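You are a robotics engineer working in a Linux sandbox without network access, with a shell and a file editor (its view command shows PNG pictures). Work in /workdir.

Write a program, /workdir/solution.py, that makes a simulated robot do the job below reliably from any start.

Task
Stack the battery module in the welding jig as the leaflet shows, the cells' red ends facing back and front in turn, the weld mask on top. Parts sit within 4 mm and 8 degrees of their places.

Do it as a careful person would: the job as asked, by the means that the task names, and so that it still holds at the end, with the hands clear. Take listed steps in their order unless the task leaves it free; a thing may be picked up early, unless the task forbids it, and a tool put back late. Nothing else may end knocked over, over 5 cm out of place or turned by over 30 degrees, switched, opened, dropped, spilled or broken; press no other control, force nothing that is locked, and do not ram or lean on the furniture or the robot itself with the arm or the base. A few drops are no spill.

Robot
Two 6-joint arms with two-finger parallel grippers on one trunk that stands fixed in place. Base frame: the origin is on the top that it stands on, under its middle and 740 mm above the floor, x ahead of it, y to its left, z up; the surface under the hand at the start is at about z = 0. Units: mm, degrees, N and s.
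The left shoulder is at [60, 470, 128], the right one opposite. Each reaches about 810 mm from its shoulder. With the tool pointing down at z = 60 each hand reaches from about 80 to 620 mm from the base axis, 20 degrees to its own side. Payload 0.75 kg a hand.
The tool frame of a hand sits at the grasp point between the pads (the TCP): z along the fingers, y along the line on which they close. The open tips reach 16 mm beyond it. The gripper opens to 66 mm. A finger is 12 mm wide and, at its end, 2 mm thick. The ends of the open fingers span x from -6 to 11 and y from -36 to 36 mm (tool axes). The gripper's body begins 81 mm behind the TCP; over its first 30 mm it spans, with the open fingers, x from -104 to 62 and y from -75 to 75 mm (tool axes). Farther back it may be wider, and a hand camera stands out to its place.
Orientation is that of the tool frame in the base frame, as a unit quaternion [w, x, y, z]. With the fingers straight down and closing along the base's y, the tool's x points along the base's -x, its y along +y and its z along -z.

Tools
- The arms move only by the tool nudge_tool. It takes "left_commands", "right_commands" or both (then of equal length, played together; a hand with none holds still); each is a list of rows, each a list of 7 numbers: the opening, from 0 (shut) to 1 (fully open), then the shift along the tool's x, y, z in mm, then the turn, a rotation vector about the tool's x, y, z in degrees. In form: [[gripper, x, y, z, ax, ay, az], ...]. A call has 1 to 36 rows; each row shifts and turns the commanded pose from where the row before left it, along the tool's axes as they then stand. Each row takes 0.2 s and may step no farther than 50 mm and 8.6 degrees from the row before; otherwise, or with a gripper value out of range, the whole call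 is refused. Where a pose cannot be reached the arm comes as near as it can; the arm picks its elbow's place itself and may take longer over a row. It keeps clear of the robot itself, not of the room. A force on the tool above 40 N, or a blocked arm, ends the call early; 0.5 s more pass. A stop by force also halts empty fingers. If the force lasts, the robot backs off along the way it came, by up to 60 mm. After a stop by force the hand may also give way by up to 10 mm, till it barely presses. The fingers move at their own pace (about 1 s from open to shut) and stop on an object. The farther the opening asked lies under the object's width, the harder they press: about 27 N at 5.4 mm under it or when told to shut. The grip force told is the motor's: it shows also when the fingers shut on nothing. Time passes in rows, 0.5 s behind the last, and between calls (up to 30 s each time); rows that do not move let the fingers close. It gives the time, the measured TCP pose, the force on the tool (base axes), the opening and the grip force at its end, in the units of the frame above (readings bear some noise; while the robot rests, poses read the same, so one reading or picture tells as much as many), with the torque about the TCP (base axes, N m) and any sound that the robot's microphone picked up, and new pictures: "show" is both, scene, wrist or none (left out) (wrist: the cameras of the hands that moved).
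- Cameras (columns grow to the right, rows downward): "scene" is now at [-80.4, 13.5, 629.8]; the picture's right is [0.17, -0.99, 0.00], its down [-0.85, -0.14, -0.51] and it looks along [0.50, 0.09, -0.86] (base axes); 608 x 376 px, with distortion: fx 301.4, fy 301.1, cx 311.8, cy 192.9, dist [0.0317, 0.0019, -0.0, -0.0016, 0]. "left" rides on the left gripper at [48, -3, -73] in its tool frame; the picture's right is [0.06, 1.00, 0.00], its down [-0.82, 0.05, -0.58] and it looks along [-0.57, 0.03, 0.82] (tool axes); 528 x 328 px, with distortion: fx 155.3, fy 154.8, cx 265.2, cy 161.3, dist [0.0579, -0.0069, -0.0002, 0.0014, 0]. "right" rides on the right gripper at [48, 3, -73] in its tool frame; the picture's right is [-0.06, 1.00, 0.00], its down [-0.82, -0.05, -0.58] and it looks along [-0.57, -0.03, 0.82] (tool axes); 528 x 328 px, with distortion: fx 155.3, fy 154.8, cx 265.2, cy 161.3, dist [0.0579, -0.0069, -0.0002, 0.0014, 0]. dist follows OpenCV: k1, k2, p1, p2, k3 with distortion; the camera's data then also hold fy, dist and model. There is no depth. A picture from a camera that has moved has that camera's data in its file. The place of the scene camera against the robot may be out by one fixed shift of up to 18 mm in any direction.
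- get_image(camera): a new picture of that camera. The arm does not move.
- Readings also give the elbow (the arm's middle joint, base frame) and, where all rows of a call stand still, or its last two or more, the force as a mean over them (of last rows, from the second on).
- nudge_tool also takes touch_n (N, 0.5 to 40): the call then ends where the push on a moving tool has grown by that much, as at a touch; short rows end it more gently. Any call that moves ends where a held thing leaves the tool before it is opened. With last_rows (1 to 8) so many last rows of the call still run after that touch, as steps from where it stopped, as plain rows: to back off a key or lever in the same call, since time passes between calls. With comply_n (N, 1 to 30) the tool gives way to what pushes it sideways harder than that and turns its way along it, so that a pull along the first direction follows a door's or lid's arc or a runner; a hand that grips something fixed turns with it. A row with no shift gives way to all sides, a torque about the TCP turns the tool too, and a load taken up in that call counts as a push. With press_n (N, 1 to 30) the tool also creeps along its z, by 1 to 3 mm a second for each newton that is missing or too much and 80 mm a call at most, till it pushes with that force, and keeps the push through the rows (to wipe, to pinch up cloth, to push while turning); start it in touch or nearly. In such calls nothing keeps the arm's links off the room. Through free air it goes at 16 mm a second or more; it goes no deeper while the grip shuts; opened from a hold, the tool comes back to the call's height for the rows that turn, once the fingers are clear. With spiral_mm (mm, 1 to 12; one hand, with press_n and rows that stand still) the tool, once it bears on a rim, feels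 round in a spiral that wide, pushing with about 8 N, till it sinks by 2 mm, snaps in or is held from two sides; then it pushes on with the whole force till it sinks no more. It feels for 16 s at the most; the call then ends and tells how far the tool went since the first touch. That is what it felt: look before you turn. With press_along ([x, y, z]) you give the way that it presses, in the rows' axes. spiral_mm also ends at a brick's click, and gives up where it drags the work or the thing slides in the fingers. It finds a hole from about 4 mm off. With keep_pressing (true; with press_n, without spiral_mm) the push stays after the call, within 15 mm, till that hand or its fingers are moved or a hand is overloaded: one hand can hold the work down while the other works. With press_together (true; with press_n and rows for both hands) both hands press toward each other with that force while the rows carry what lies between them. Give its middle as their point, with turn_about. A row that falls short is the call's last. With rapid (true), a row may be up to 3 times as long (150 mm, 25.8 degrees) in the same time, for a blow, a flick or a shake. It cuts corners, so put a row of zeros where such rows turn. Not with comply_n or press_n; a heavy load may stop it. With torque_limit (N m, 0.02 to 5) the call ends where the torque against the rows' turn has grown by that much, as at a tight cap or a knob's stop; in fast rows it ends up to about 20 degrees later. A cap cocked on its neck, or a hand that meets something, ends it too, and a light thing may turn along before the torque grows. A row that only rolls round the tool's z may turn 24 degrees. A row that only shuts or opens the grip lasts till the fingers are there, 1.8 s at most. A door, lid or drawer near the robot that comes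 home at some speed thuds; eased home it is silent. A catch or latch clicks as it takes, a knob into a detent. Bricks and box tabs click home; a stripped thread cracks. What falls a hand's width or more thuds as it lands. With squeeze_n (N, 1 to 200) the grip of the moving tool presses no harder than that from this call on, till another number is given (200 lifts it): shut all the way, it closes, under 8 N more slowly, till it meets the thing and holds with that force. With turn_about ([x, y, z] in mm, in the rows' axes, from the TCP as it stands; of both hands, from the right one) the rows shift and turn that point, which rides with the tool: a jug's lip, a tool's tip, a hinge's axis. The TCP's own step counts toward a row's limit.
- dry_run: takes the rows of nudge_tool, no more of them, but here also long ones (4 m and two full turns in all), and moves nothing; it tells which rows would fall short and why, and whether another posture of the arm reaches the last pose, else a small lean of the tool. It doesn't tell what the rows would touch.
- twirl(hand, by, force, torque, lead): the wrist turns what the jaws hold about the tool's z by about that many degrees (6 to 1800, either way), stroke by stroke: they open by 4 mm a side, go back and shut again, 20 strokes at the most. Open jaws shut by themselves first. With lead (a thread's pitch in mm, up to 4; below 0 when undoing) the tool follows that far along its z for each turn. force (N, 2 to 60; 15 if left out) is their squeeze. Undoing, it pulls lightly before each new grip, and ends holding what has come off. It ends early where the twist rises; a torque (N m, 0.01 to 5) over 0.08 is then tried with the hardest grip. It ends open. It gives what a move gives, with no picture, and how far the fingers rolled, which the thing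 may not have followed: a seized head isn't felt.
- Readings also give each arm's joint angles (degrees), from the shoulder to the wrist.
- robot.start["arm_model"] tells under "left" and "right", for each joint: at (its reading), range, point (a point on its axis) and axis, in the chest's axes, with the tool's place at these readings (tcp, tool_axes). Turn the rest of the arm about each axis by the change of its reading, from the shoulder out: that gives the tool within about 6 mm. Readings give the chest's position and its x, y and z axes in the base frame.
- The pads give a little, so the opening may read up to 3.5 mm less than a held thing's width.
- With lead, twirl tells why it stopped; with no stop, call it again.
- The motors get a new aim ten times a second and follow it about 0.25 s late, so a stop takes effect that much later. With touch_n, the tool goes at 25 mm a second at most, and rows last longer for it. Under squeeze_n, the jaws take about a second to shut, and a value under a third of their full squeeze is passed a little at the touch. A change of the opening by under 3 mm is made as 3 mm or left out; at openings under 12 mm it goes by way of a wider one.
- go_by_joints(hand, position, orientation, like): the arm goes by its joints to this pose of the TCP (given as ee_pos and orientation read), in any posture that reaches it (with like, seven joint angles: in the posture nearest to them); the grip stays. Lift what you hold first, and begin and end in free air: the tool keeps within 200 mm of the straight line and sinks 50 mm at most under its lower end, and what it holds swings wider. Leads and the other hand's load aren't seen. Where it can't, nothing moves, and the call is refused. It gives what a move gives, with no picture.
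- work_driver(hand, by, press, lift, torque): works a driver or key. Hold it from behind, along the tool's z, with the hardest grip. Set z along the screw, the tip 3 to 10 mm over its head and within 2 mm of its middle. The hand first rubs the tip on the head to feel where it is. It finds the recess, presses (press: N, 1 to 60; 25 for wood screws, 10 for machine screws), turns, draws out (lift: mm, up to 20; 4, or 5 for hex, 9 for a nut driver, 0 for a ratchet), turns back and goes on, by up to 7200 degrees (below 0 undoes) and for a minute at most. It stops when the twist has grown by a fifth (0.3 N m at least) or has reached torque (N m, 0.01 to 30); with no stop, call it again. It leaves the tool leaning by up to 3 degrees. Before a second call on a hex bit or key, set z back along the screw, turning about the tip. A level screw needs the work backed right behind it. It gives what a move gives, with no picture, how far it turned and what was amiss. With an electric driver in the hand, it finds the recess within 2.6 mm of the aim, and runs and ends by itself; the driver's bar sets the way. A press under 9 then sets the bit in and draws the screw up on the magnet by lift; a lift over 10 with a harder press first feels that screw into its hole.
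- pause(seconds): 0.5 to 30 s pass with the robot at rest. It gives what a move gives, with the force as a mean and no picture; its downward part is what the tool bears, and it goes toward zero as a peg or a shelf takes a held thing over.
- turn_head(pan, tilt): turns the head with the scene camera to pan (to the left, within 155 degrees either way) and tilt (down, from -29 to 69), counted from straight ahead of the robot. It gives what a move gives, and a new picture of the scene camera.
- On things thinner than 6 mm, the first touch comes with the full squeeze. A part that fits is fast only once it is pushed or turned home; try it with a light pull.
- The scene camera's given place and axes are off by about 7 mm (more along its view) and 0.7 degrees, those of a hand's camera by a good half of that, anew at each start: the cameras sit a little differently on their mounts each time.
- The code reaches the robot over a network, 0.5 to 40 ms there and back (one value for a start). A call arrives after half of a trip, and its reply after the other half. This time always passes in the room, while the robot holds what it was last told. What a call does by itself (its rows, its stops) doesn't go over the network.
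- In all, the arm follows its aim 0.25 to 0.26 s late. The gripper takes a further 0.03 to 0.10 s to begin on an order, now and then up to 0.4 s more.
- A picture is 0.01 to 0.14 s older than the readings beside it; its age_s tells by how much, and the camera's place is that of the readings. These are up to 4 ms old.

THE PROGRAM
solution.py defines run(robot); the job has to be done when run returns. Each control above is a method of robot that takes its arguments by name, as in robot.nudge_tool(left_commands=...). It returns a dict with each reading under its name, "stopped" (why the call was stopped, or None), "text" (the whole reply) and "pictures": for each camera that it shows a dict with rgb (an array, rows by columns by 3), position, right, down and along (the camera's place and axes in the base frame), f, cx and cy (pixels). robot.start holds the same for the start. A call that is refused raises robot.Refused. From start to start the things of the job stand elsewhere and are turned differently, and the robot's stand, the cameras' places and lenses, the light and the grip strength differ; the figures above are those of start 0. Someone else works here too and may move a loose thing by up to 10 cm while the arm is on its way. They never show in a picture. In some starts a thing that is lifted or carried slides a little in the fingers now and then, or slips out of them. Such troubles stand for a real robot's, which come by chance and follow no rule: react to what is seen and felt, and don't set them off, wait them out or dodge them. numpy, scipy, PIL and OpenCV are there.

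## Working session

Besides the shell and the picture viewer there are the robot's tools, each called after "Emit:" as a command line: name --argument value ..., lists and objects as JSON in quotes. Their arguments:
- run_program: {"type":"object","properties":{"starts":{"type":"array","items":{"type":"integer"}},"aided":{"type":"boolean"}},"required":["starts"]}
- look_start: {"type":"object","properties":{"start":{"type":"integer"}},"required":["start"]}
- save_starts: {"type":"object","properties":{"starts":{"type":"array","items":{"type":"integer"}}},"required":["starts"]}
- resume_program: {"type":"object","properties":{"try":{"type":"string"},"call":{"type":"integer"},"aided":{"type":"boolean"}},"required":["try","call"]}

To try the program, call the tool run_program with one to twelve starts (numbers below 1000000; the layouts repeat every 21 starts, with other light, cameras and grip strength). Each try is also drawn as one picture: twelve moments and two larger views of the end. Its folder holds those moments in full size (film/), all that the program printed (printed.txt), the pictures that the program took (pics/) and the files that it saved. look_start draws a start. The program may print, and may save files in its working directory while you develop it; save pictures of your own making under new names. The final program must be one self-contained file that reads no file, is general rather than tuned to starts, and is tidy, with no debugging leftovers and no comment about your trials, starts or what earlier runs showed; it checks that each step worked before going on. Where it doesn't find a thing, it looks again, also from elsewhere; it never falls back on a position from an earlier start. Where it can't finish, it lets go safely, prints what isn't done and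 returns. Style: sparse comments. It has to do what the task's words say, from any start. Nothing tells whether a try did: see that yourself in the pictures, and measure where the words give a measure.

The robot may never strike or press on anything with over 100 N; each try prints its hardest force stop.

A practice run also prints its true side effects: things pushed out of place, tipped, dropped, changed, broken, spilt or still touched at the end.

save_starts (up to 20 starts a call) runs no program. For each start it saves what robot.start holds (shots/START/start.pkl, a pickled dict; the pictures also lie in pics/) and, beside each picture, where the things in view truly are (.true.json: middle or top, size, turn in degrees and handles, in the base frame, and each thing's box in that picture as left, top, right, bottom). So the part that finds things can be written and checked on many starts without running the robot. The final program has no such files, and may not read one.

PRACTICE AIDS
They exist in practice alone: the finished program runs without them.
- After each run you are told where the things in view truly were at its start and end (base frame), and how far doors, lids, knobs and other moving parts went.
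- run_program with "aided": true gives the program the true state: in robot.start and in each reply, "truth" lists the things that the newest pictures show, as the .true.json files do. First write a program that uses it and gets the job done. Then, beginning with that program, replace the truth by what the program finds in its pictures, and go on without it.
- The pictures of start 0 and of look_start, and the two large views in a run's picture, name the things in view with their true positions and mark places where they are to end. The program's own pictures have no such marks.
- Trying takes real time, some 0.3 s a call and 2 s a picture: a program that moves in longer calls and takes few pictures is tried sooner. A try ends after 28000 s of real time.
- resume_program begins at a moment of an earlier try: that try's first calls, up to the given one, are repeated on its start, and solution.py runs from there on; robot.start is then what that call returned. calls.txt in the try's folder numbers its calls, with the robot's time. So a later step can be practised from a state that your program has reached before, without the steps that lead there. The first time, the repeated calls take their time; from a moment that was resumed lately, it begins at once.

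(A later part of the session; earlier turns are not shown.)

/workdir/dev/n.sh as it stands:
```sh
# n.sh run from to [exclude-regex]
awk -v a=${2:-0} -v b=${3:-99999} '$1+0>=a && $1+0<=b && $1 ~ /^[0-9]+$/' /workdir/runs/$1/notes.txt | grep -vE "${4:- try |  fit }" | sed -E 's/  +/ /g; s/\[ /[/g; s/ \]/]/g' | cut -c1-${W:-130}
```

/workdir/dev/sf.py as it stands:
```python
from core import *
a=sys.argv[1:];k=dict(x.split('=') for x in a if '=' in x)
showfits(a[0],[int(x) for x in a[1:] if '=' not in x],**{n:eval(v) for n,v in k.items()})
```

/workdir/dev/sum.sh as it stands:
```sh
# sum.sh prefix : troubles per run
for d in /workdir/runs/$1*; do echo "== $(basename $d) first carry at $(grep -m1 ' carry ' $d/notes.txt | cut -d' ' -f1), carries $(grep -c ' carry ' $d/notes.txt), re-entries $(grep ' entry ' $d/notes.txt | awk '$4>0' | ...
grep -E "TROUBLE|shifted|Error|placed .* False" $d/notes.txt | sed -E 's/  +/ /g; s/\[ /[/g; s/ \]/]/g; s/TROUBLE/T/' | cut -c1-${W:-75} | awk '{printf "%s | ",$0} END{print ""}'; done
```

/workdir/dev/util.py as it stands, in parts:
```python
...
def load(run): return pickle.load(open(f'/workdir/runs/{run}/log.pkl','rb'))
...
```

View /workdir/pics/a.png

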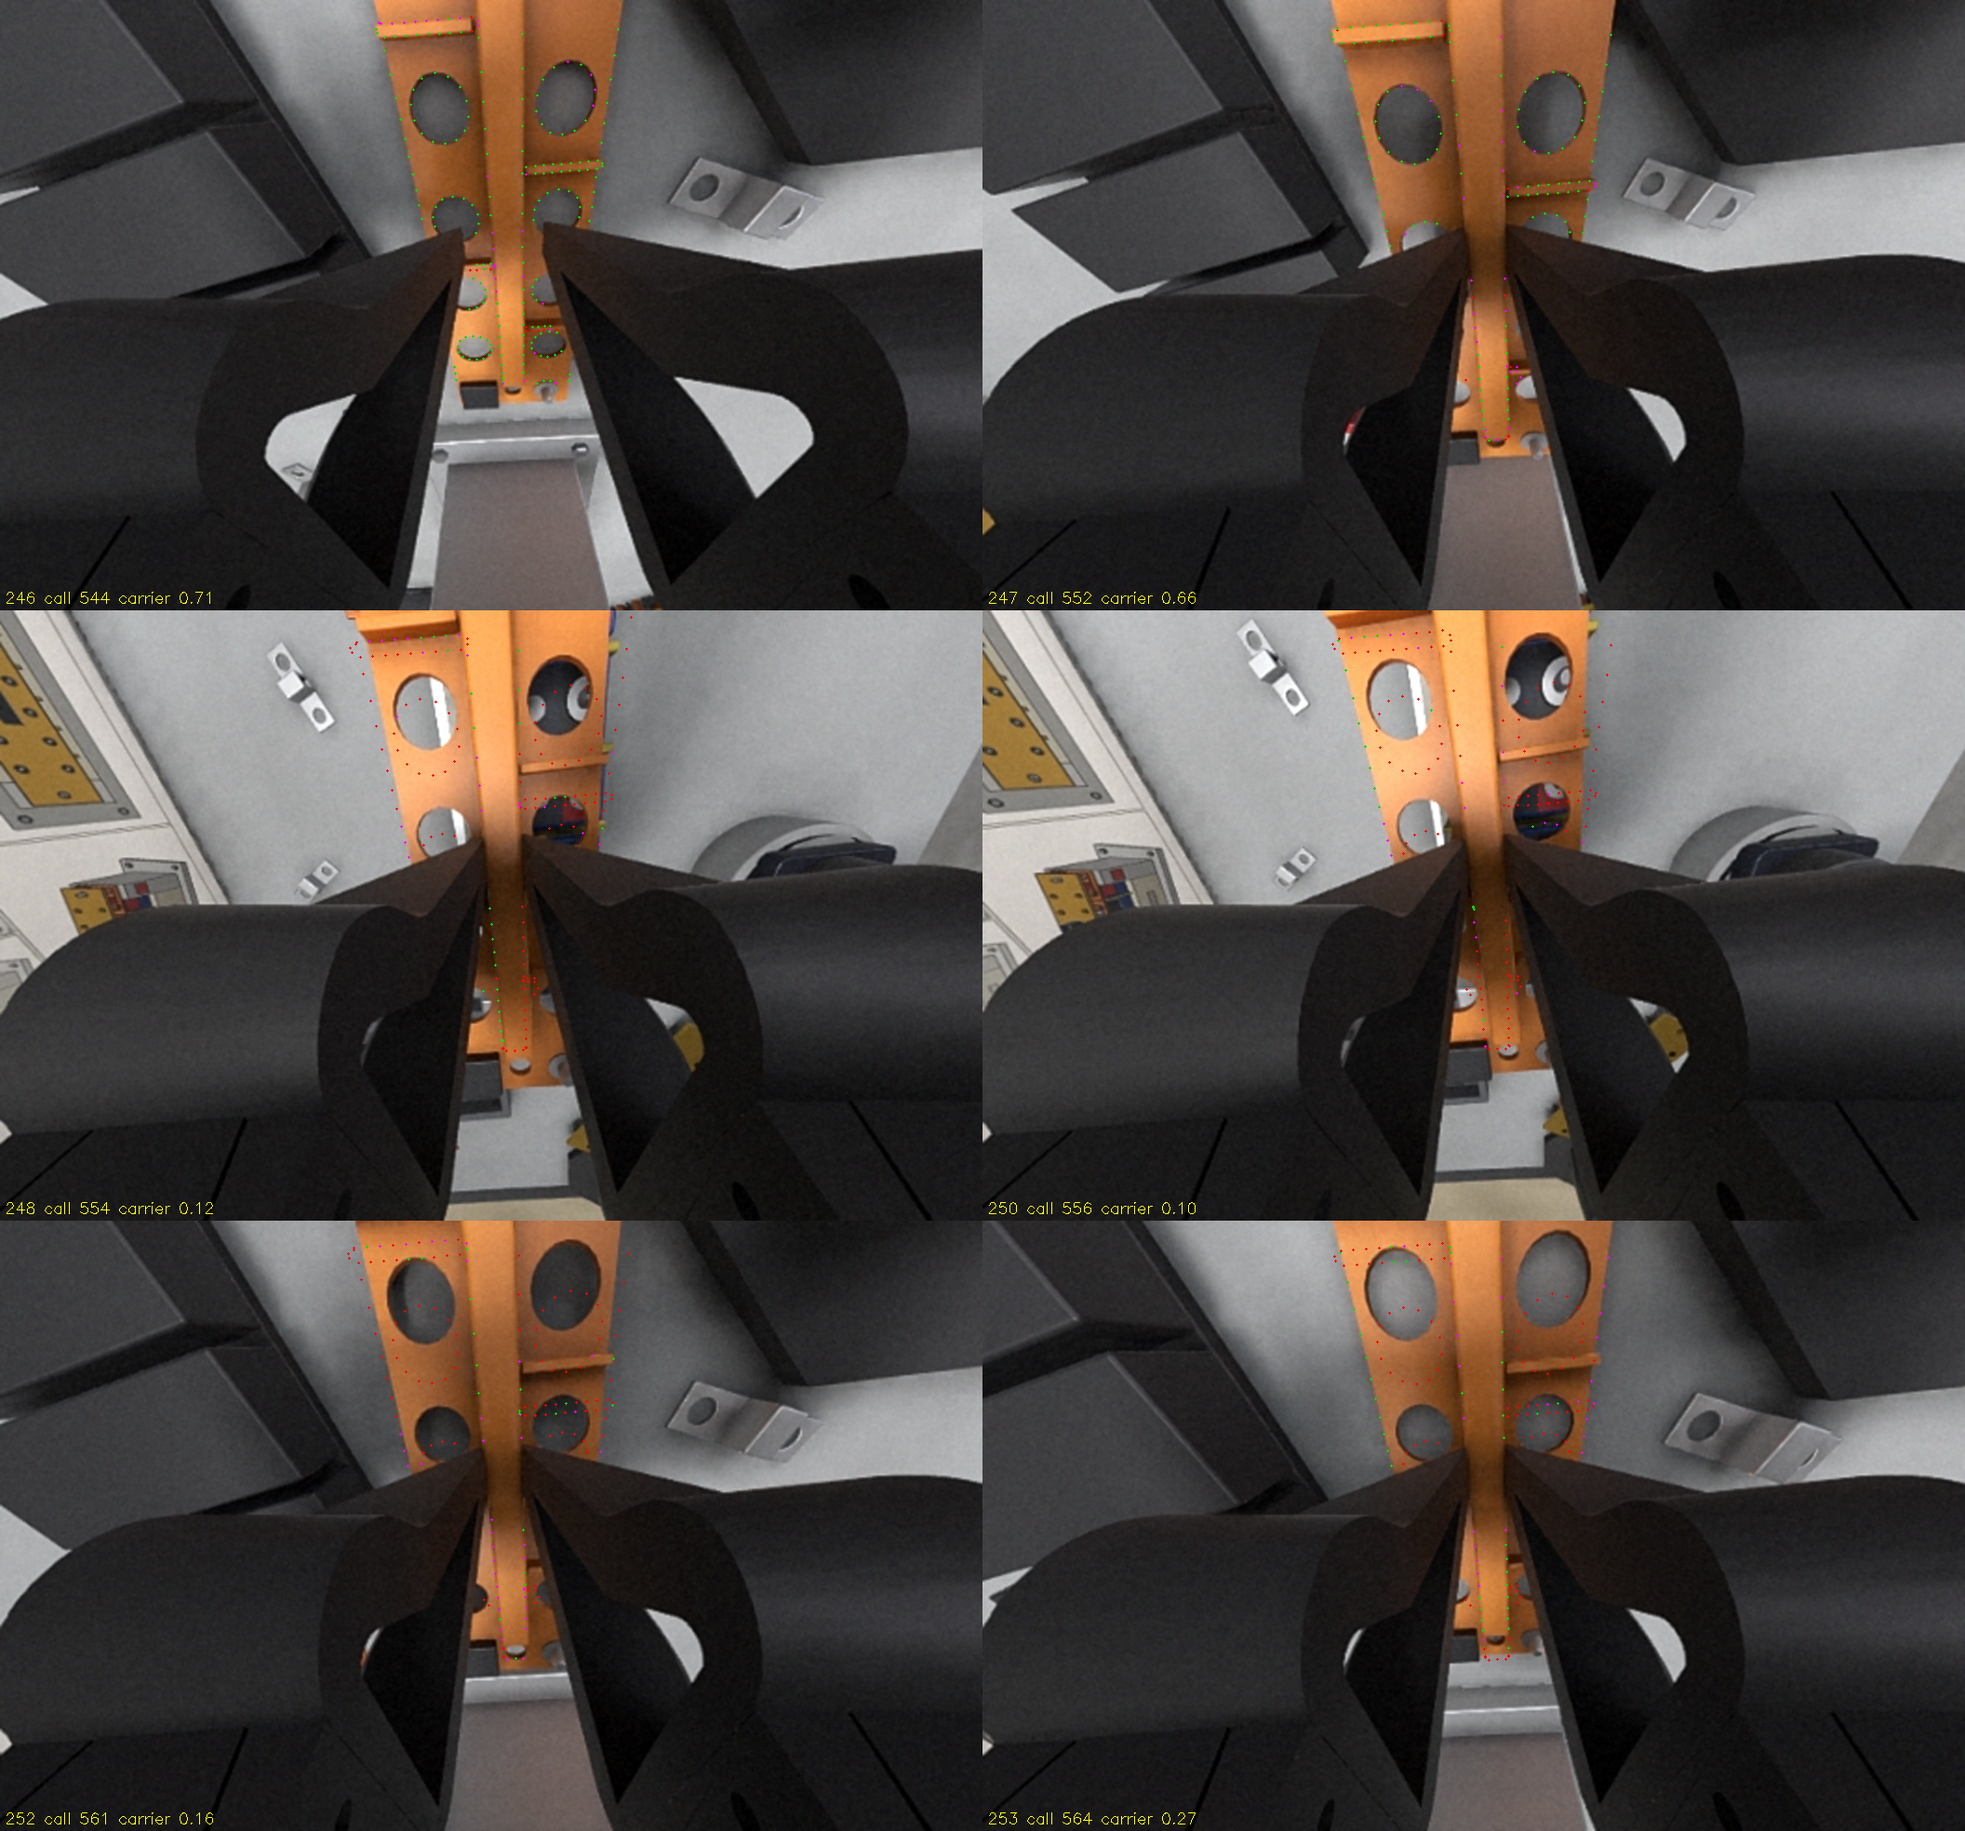

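```bash
cd /workdir/dev; cat core.py | head -60; python - <<'E'
from core import *
import glob,collections
S=collections.defaultdict(list)
for r in sorted(glob.glob('../runs/017*')+glob.glob('../runs/016*')):
    L=load(os.path.basename(r))
    for i,f in enumerate(L['fits']):
        S[f['kind'],f['held'],f['cam']=='scene'].append((f['score'],f['seen'],r[-11:].replace('_start','/'),i))
for k,v in sorted(S.items()):
    s=np.array([x[0] for x in v]);n=np.array([x[1] for x in v])
    print(k,len(v),np.percentile(s,[0,2,10,50]).round(2).tolist(),np.percentile(n,[0,2,10,50]).round().tolist(),[(round(a,2),int(b),c,d) for a,b,c,d in sorted(v)[:3] if a<.45])
E
```

```text
import sys,pickle,json,time,glob
sys.path.insert(0,'/workdir/dev')
for f in sorted(glob.glob('/workdir/src/*.py')): exec(compile(open(f).read(),f,'exec'))
exec(open("/workdir/dev/hook.py").read())
from util import load,pics,montage,zoom,start,plot
np.set_printoptions(precision=2,suppress=True,linewidth=200)
exec(open('/workdir/dev/tools.py').read())
('black link', False, False) 38 [0.4, 0.4, 0.42, 0.55] [48.0, 49.0, 59.0, 97.0] [(np.float64(0.4), 97, '017/29', 386), (np.float64(0.4), 94, '017/26', 335), (np.float64(0.4), 95, '/016/3', 398)]
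('black link', True, False) 38 [0.3, 0.3, 0.32, 0.39] [58.0, 63.0, 68.0, 80.0] [(np.float64(0.3), 75, '/016/9', 357), (np.float64(0.31), 87, '/016/3', 387), (np.float64(0.31), 81, '017/26', 328)]
('carrier', False, False) 50 [0.51, 0.57, 0.6, 0.66] [190.0, 191.0, 202.0, 221.0] []
('carrier', False, True) 11 [0.56, 0.56, 0.56, 0.6] [183.0, 191.0, 224.0, 241.0] []
('carrier', True, False) 70 [0.06, 0.06, 0.1, 0.57] [127.0, 128.0, 130.0, 146.0] [(np.float64(0.06), 184, '017/22', 254), (np.float64(0.06), 181, '017/22', 267), (np.float64(0.07), 181, '017/22', 268)]
('cell', False, False) 203 [0.54, 0.57, 0.6, 0.66] [121.0, 122.0, 122.0, 139.0] []
('cell', True, False) 482 [0.47, 0.49, 0.52, 0.59] [71.0, 106.0, 115.0, 158.0] []
('jig', False, False) 1377 [0.0, 0.0, 0.39, 0.56] [0.0, 0.0, 44.0, 180.0] [(0.0, 0, '/016/3', 243), (0.0, 0, '/016/3', 251), (0.0, 0, '/016/3', 259)]
('jig', False, True) 47 [0.49, 0.49, 0.51, 0.58] [86.0, 101.0, 110.0, 252.0] []
('leaflet', False, True) 11 [0.35, 0.43, 0.77, 0.83] [102.0, 102.0, 104.0, 150.0] [(np.float64(0.35), 118, '/016/2', 3)]
('link', False, False) 199 [0.36, 0.4, 0.49, 0.6] [40.0, 51.0, 81.0, 101.0] [(np.float64(0.36), 107, '/016/9', 295), (np.float64(0.36), 91, '017/29', 302), (np.float64(0.38), 124, '017/29', 355)]
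('link', True, False) 243 [0.23, 0.31, 0.42, 0.54] [33.0, 46.0, 71.0, 84.0] [(np.float64(0.23), 62, '/016/9', 299), (np.float64(0.29), 73, '017/44', 291), (np.float64(0.3), 82, '017/44', 278)]
('mask', False, False) 26 [0.54, 0.59, 0.64, 0.72] [182.0, 184.0, 189.0, 205.0] []
('mask', False, True) 11 [0.59, 0.6, 0.63, 0.75] [131.0, 133.0, 138.0, 161.0] []
('mask', True, False) 30 [0.39, 0.39, 0.4, 0.46] [110.0, 111.0, 112.0, 130.0] [(np.float64(0.39), 141, '017/29', 466), (np.float64(0.39), 135, '/016/3', 423), (np.float64(0.39), 135, '/016/3', 425)]
('plate', False, False) 204 [0.4, 0.48, 0.55, 0.63] [71.0, 74.0, 76.0, 95.0] [(np.float64(0.4), 105, '017/44', 44), (np.float64(0.42), 100, '017/44', 42), (np.float64(0.44), 101, '017/42', 62)]
('plate', True, False) 354 [0.45, 0.51, 0.56, 0.65] [79.0, 91.0, 97.0, 120.0] [(np.float64(0.45), 119, '/016/9', 91)]
('rack', False, False) 107 [0.51, 0.51, 0.54, 0.61] [51.0, 71.0, 89.0, 124.0] []
('rack', False, True) 11 [0.54, 0.55, 0.58, 0.6] [58.0, 58.0, 59.0, 68.0] []
('red link', False, False) 47 [0.16, 0.3, 0.36, 0.52] [36.0, 37.0, 84.0, 99.0] [(np.float64(0.16), 37, '017/28', 417), (np.float64(0.31), 92, '/016/9', 387), (np.float64(0.32), 93, '/016/9', 389)]
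('red link', True, False) 101 [0.29, 0.3, 0.34, 0.45] [48.0, 48.0, 59.0, 84.0] [(np.float64(0.29), 59, '/016/9', 374), (np.float64(0.29), 61, '/016/9', 376), (np.float64(0.3), 58, '/016/9', 378)]
('stand', True, False) 22 [0.69, 0.7, 0.71, 0.75] [172.0, 174.0, 178.0, 194.0] []
('table', False, True) 8 [0.83, 0.83, 0.83, 0.84] [110.0, 111.0, 116.0, 119.0] []
('tray', False, False) 131 [0.34, 0.44, 0.5, 0.66] [20.0, 25.0, 33.0, 68.0] [(np.float64(0.34), 93, '017/44', 124), (np.float64(0.36), 82, '017/44', 122), (np.float64(0.43), 100, '017/25', 177)]
('tray', False, True) 11 [0.68, 0.68, 0.68, 0.74] [77.0, 77.0, 80.0, 90.0] []
```

```bash
cd /workdir; W=90 bash dev/sum.sh 017; W=150 bash dev/n.sh 017_start26 555 566;  W=150 bash dev/n.sh 017_start28 205 216; W=150 bash dev/n.sh 017_start28 605 620
```

```text
== 017_start22 first carry at 60, carries 21, re-entries 3, seats 19
539 T the right arm stopped: right hand out of reach, approached as far as the arm can | 557 T the right arm stopped: stopped in row 3 (right hand): the force on the tool passed i | 572 T the carrier is not where it should be | 601 T the right arm stopped: stopped in row 4 (right hand): the arm was blocked; the comma | 612 T the carrier is not where it should be | 629 T the right arm stopped: right hand out of reach, approached as far as the arm can | 631 T the right arm stopped: right hand out of reach, approached as far as the arm can | 
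== 017_start25 first carry at 58, carries 23, re-entries 1, seats 25
139 shifted plate 0.43 0.63 [-2.2 -0.1 2.3 -0.4 -1.4 0.1] | 141 shifted plate 0.52 0.66 [-1.7 0.1 1.4 -0. -0.8 -0.] | 151 shifted plate 0.48 0.57 [-1.9 0.1 0.8 -0.6 -1.2 -0.1] | 222 shifted plate 0.72 0.77 [-0.7 0. 0.6 0.6 -0.7 -0.1] | 625 T the right arm stopped: right hand out of reach, approached as far as the arm can | 669 shifted link 0.52 0.59 [1. 0. -2.3 -0.1 -9.7 -0.4] | 704 shifted link 0.34 0.41 [1.5 0. -2.9 -0.2 -4.9 0.5] | 813 shifted mask 0.31 0.52 [0.1 -0. 0.6 0.2 -5.3 0.2] | 
== 017_start26 first carry at 61, carries 23, re-entries 1, seats 22
138 shifted plate 0.51 0.70 [-0.5 -0.1 5.1 -0.2 0.6 -0.] | 171 shifted plate 0.49 0.70 [-0.2 -0.2 11.5 0. -0.3 0.1] | 244 shifted plate 0.63 0.72 [-0.3 -0. 0.2 0.6 -0.7 0.1] | 394 shifted cell 0.26 0.60 [1.1 0. 5.4 0.1 -0.5 0.] | 474 shifted cell 0.21 0.57 [-0.1 -0.1 6.6 -0.3 0.1 0.1] | 563 T a pose is out of reach | 584 T the right arm stopped: stopped in row 6 (right hand): the held thing left the tool;  | 620 shifted carrier 0.43 0.52 [-0.2 -0.1 3.5 0. 0.7 -0.1] | 878 shifted mask 0.20 0.44 [-0.2 -0.1 3.4 0.2 -6.8 0.1] | 
== 017_start27 first carry at 49, carries 22, re-entries 2, seats 22
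491 shifted carrier 0.20 0.58 [-0.2 -0. 0.7 -0.2 -7.7 0.6] | 664 shifted link 0.52 0.58 [1. -0. -1.5 0.3 -4.7 -0.1] | 692 shifted black link 0.22 0.58 [6.1 0.1 0.6 -0. -0.5 -0.3] | 
== 017_start28 first carry at 52, carries 30, re-entries 4, seats 47
214 shifted plate 0.45 0.68 [0.9 0. 9.4 -0.1 -2.8 -0.1] | 214 T a pose is out of reach | 255 shifted plate 0.65 0.70 [0.4 -0.1 -0.6 0.6 0.9 0.] | 308 shifted plate 0.58 0.68 [0.5 -0.1 0.2 0.5 -1.9 0.1] | 533 shifted cell 0.27 0.63 [0. 0.1 4.9 -0.2 0.2 -0.1] | 618 T a pose is out of reach | 732 shifted link 0.32 0.61 [-1.1 -0. -0.8 -0. -4.6 0.1] | 827 shifted link 0.45 0.53 [2.5 -0.1 -1.2 0.2 -4.9 -0.5] | 905 shifted red link 0.42 0.48 [1.3 -0.2 -0.5 0.4 -1.7 -0.3] | 907 shifted red link 0.45 0.52 [2.1 0.1 -3.8 0.2 -9.8 -0.] | 907 T a move was refused: row 1 steps farther than a row can; nothing moved | 971 shifted red link 0.20 0.62 [-4.6 -0.3 4.7 0.1 -2.5 -0.] | 981 placed red link False [0. 0. 0. 0. 0. 0.] | 981 T the red link is not where it should be | 1031 T the left arm stopped: left hand out of reach, approached as far as the arm can | 1039 T the left arm stopped: left hand out of reach, approached as far as the arm can | 1047 T the left arm stopped: left hand out of reach, approached as far as the arm can | 1056 T the left arm stopped: left hand out of reach, approached as far as the arm can | 
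== 017_start29 first carry at 60, carries 26, re-entries 16, seats 40
258 shifted plate 0.60 0.66 [-3.5 0. 6.4 0.3 1. 0.1] | 724 shifted link 0.58 0.63 [-0.2 -0.2 -0.4 0. 4.5 -0.2] | 837 shifted link 0.36 0.44 [2.1 -0.1 -2.1 -0. -10.9 -0.] | 907 shifted red link 0.40 0.50 [1.1 0. -1.7 -0.1 -9. 0.2] | 907 T a move was refused: row 1 steps farther than a row can; nothing moved | 963 shifted red link 0.32 0.40 [1.8 -0. -3.1 -0.1 -10.9 0.2] | 986 shifted red link 0.38 0.51 [-1.1 -0. -0.8 0.1 -9.4 0.] | 1134 T the red link does not go in | 1141 shifted red link 0.51 0.59 [0.9 -0.1 1.7 -0.1 14.1 0.1] | 
== 017_start42 first carry at 53, carries 29, re-entries 1, seats 30
631 T a pose is out of reach | 688 shifted link 0.48 0.53 [1.5 -0.2 -2. 0.1 -5.1 0.2] | 824 T the left arm stopped: left hand out of reach, approached as far as the arm can | 826 T the left arm stopped: stopped in row 1 (left hand): the arm was blocked (arm near th | 830 T the left arm stopped: left hand out of reach, approached as far as the arm can | 837 T the left arm stopped: left hand out of reach, approached as far as the arm can | 840 T the left arm stopped: left hand out of reach, approached as far as the arm can | 842 T the left arm stopped: left hand out of reach, approached as far as the arm can | 844 T the left arm stopped: left hand out of reach, approached as far as the arm can | 
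== 017_start44 first carry at 56, carries 27, re-entries 1, seats 18
75 shifted plate 0.42 0.54 [-0.7 0.1 6.8 -0.3 -0.3 -0.1] | 105 T the plate is not where it should be | 220 shifted plate 0.50 0.69 [0.1 0. 9.8 -0.5 0.1 0.1] | 265 shifted plate 0.66 0.73 [-3.4 -0.1 6. -0.7 3.8 0.6] | 297 T the cell is not where it should be | 355 shifted cell 0.21 0.64 [0.7 -0.1 22.1 0.2 0.1 -0.] | 515 shifted cell 0.25 0.64 [0.2 -0. 4.7 -0.1 -0.8 0.] | 615 shifted link 0.36 0.43 [2.1 -0.2 -2.5 0.2 -0.3 -0.4] | 820 T the left arm stopped: left hand out of reach, approached as far as the arm can | 822 T the left arm stopped: left hand out of reach, approached as far as the arm can | 824 T the left arm stopped: left hand out of reach, approached as far as the arm can | 826 T the left arm stopped: left hand out of reach, approached as far as the arm can | 828 T the left arm stopped: left hand out of reach, approached as far as the arm can | 830 T the left arm stopped: left hand out of reach, approached as far as the arm can | 832 T the left arm stopped: left hand out of reach, approached as far as the arm can | 
560 grip miss [-0.8 -0. 0.5 -0. -0.2 0.]
561 width 10.10
563 depth 7.30 7.79
563 TROUBLE a pose is out of reach
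208 grip miss [-0.2 0.1 -0.4 0.1 0.5 -0.3]
209 width 1.70
211 depth 31.29 32.52
214 shifted plate 0.45 0.68 [0.9 0. 9.4 -0.1 -2.8 -0.1]
214 TROUBLE a pose is out of reach
605 placed cell True [-0.2 0.2 1. -0.1 -0.1 0.4]
605 checkpoint 9
605 carry carrier right 6.56 [0. 0. 120.6 0. 0. 0.] lean 10.00 10.20 0.00
615 grip miss [-0. -0.5 -0.1 -0.4 0.2 0.6]
616 width 10.10
618 depth 6.43 6.30
618 TROUBLE a pose is out of reach
```

```bash
cd /workdir; grep -n "carry red\|carry mask\|carry black" runs/017_start2[89]/notes.txt | cut -c1-150;  W=140 bash dev/n.sh 017_start29 $(grep -m1 "carry red" runs/017_start29/notes.txt | cut -d' ' -f1) $(grep -m1 "carry mask" runs/017_start29/notes.txt | cut -d' ' -f1) ' try | jig ' | head -70
```

```text
runs/017_start28/notes.txt:959:838 carry black link left 4.40 [-18.   96.9 125.2   0.    0.    0. ] lean 0.00 10 0.00
runs/017_start28/notes.txt:1018:892 carry red link right 8.84 [-18.  -96.9 125.2   0.    0.    0. ] lean 10.00 10 0.00
runs/017_start28/notes.txt:1090:990 carry red link left 11.21 [-18.  -96.9 125.2   0.    0.    0. ] lean 30.00 10 0.00
runs/017_start28/notes.txt:1128:1024 carry mask left 1.62 [  0.    0.  127.2   0.    0.    0. ] lean 0.00 13.40 0.00
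runs/017_start28/notes.txt:1135:1033 carry mask left 1.62 [  0.    0.  127.2   0.    0.    0. ] lean 0.00 13.40 0.00
runs/017_start28/notes.txt:1141:1041 carry mask left 2.23 [  0.    0.  127.2   0.    0.    0. ] lean 0.00 13.40 0.00
runs/017_start28/notes.txt:1147:1049 carry mask left 2.22 [  0.    0.  127.2   0.    0.    0. ] lean 0.00 13.40 0.00
runs/017_start28/notes.txt:1154:1059 carry mask left 2.23 [  0.    0.  127.2   0.    0.    0. ] lean 0.00 13.40 0.00
runs/017_start29/notes.txt:994:864 carry black link left 7.52 [-18.   96.9 125.2   0.    0.    0. ] lean 0.00 10 0.00
runs/017_start29/notes.txt:1021:888 carry red link right 6.87 [-18.  -96.9 125.2   0.    0.    0. ] lean 0.00 10 0.00
runs/017_start29/notes.txt:1055:928 carry red link right 6.89 [-18.  -96.9 125.2   0.    0.    0. ] lean 0.00 10 0.00
runs/017_start29/notes.txt:1292:1156 carry red link right 5.76 [-18.  -96.9 125.2   0.    0.    0. ] lean 0.00 10 0.00
runs/017_start29/notes.txt:1323:1183 carry mask left 1.68 [  0.    0.  127.2   0.    0.    0. ] lean 0.00 13.40 0.00
888 fit 386 black link 0.40 97 [-0.2 0.6 0. -0.1 -0.1 0.1] chi 0.77
888 placed black link True [-0.2 0.5 -0. -0.1 -0.1 0.1]
888 checkpoint 2
888 carry red link right 6.87 [-18. -96.9 125.2 0. 0. 0.] lean 0.00 10 0.00
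891 fit 387 red link 0.41 111 [-1.9 -0.9 1.5 -0. 0. 0.5] chi 2.19
893 fit 388 red link 0.38 105 [-0. 0.2 0.8 0. 0. 0.1] chi 1.37
900 grip miss [-0. -0.2 0.3 0.1 0.4 0.2]
901 width 9.90
903 fit 389 red link held 0.43 87 [0.6 -0.1 -0. -0. 0.1 0.4] chi 0.97
903 depth 10.00 10.39
905 fit 390 red link held 0.33 89 [-0.3 -0. -0.1 0.1 -0.1 -0.1] chi 0.94
907 shifted red link 0.40 0.50 [1.1 0. -1.7 -0.1 -9. 0.2]
907 fit 392 red link held 0.51 83 [-0.1 0. 0.4 0.1 0.1 -0.1] chi 0.47
907 TROUBLE a move was refused: row 1 steps farther than a row can; nothing moved
912 fit 394 red link held 0.40 89 [-0.2 0. -0.3 0.1 0.4 0.1] chi 0.72
913 sink 4 [-3.4 -0.9 -6.5 -0.7 0.4 0.2]
915 fit 395 red link held 0.40 89 [0. -0. -0.2 0.1 0.3 -0.1] chi 0.71
915 seat 4.03 4.39 [-7.9 2.9 -4. -0.4 0.9 1.]
918 fit 396 red link held 0.40 89 [0.1 -0. -0.2 0.1 0.3 0.] chi 0.42
918 seat 3.46 3.61 [-5.8 4.5 -3.5 -0.1 0.5 1.]
921 fit 397 red link held 0.38 90 [0. -0. -0.2 0. 0.3 0.] chi 0.43
921 seat 3.12 3.29 [-4.5 4.1 -3.1 0.4 0.3 0.7]
924 fit 398 red link held 0.38 90 [-0.1 0. -0.1 0. 0.3 0.] chi 0.43
924 seat 3.18 3.43 [-4.7 3.4 -3.2 -0.2 0.7 1.]
928 fit 399 red link 0.49 100 [-4.4 2.3 -0.2 0. 0. -1.] chi 2.41
928 placed red link True [-3.9 2.1 -0.1 -0. -0. -1.]
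928 carry red link right 6.89 [-18. -96.9 125.2 0. 0. 0.] lean 0.00 10 0.00
930 fit 400 red link 0.47 111 [-0.6 -0.1 0.9 0. -0. 0.3] chi 1.39
932 fit 401 red link 0.38 102 [-0.2 0. 0.5 0. -0. 0.2] chi 0.96
942 grip miss [-2. -3.3 -1.8 -0.4 0.7 -0.3]
943 width 9.90
945 fit 402 red link held 0.44 80 [0.2 -0.1 -0.1 0. 0.1 0.7] chi 1.14
945 depth 10.00 10.14
947 fit 403 red link held 0.32 84 [-0.5 -0. -0. 0. -0. -0.1] chi 1.24
949 fit 405 red link held 0.35 79 [-0. -0. 0.2 0. -0.2 -0.1] chi 0.44
961 peck False [-0. 1.1 2. 0.3 -0.3 -0.1]
963 shifted red link 0.32 0.40 [1.8 -0. -3.1 -0.1 -10.9 0.2]
963 fit 407 red link held 0.41 74 [0.1 -0. -0.2 0.1 -0.2 -0.2] chi 0.38
963 entry 6.80 0 -1.11 0.46 [-0.6 -0.3 0. 0.3 -11.4 0.3]
965 fit 409 red link held 0.40 84 [0. -0.1 0.5 -0.3 0.4 -0.] chi 0.97
967 peck True [0.3 -0.4 -0.8 -0.1 0.7 0.]
969 fit 411 red link held 0.44 85 [-0.2 -0. 0.1 -0.1 0.3 -0.1] chi 0.55
969 entry 6.80 1 -2.19 -1.94 [-0. -2.2 0. -0.3 1. -0.2]
971 fit 413 red link held 0.44 85 [-0. -0. 0.1 -0.1 0.2 -0.] chi 0.35
971 seat 4.35 4.93 [-0. -2.4 -4.3 -1. 1.1 -0.3]
974 fit 415 red link held 0.43 86 [-0.1 -0. 0.1 -0.1 0.2 -0.] chi 0.42
974 seat 4.51 5.02 [0.2 -1.4 -4.5 -1. 0.6 -0.2]
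977 fit 417 red link held 0.41 86 [-0.1 -0. 0.1 -0.1 0.2 -0.] chi 0.39
977 seat 4.43 4.97 [0.1 -2. -4.4 -1. 0.8 -0.1]
980 fit 419 red link held 0.42 86 [-0.1 -0. 0.1 -0.1 0.2 -0.] chi 0.41
980 seat 4.31 5.05 [0.1 -0.2 -4.3 -1.5 0.7 -0.2]
983 fit 421 red link held 0.40 86 [-0. -0. 0.1 -0.1 0.1 0.] chi 0.27
983 seat 4.42 4.89 [-0.4 -2. -4.4 -1. 0.4 -0.2]
986 shifted red link 0.38 0.51 [-1.1 -0. -0.8 0.1 -9.4 0.]
986 fit 423 red link held 0.52 69 [-0. -0.1 -0.1 -0.2 0.1 0.] chi 0.40
986 seat 4.71 6.42 [2.1 -1.8 -4.7 -1.3 -8.8 -0.1]
988 fit 425 red link held 0.53 70 [-0.1 -0.1 -0.1 -0.2 -0.1 -0.1] chi 0.59
1000 peck False [0.4 -0.1 -1.6 -0.2 -0.1 0.2]
1001 entry 6.80 0 -0.81 -0.56 [0.4 -1.7 0. -0.5 0.2 -0.2]
1003 fit 427 red link held 0.56 69 [-0. -0. 0.1 -0.2 -0.2 -0.] chi 0.36
1015 peck False [0.4 0. 2.7 0.5 -0.1 0.1]
1016 entry 6.80 1 -0.43 -0.40 [0.6 -1.2 0. 0. -0.1 -0.1]
1018 fit 429 red link held 0.54 70 [0. -0. 0. -0.1 -0.2 0.] chi 0.33
1030 peck False [0.7 1. 2.9 0.3 0.2 0.2]
1031 entry 6.80 2 -0.29 -0.20 [0.6 -1.4 0. -0.1 0.2 0.1]
1033 fit 431 red link held 0.51 70 [-0.1 -0. 0.1 -0.2 -0.1 0.] chi 0.40
1044 peck True [0.4 -0.4 0.2 0.3 -0.1 0.2]
1045 entry 6.80 3 -0.00 0.07 [0.5 -2.2 0. -0.1 0.2 -0.2]
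1047 fit 433 red link held 0.56 70 [0.1 -0. -0.1 -0.1 -0.1 0.] chi 0.28
1059 peck False [-1.7 0.5 -3.6 -0.4 0.2 0.2]
```

```bash
cd /workdir/dev; python sf.py 017_start29 389 390 392 405 407 411 413 423 429 s=4 "crop=(195,60,150,120)" cols=3
```

```text
(no output)
```

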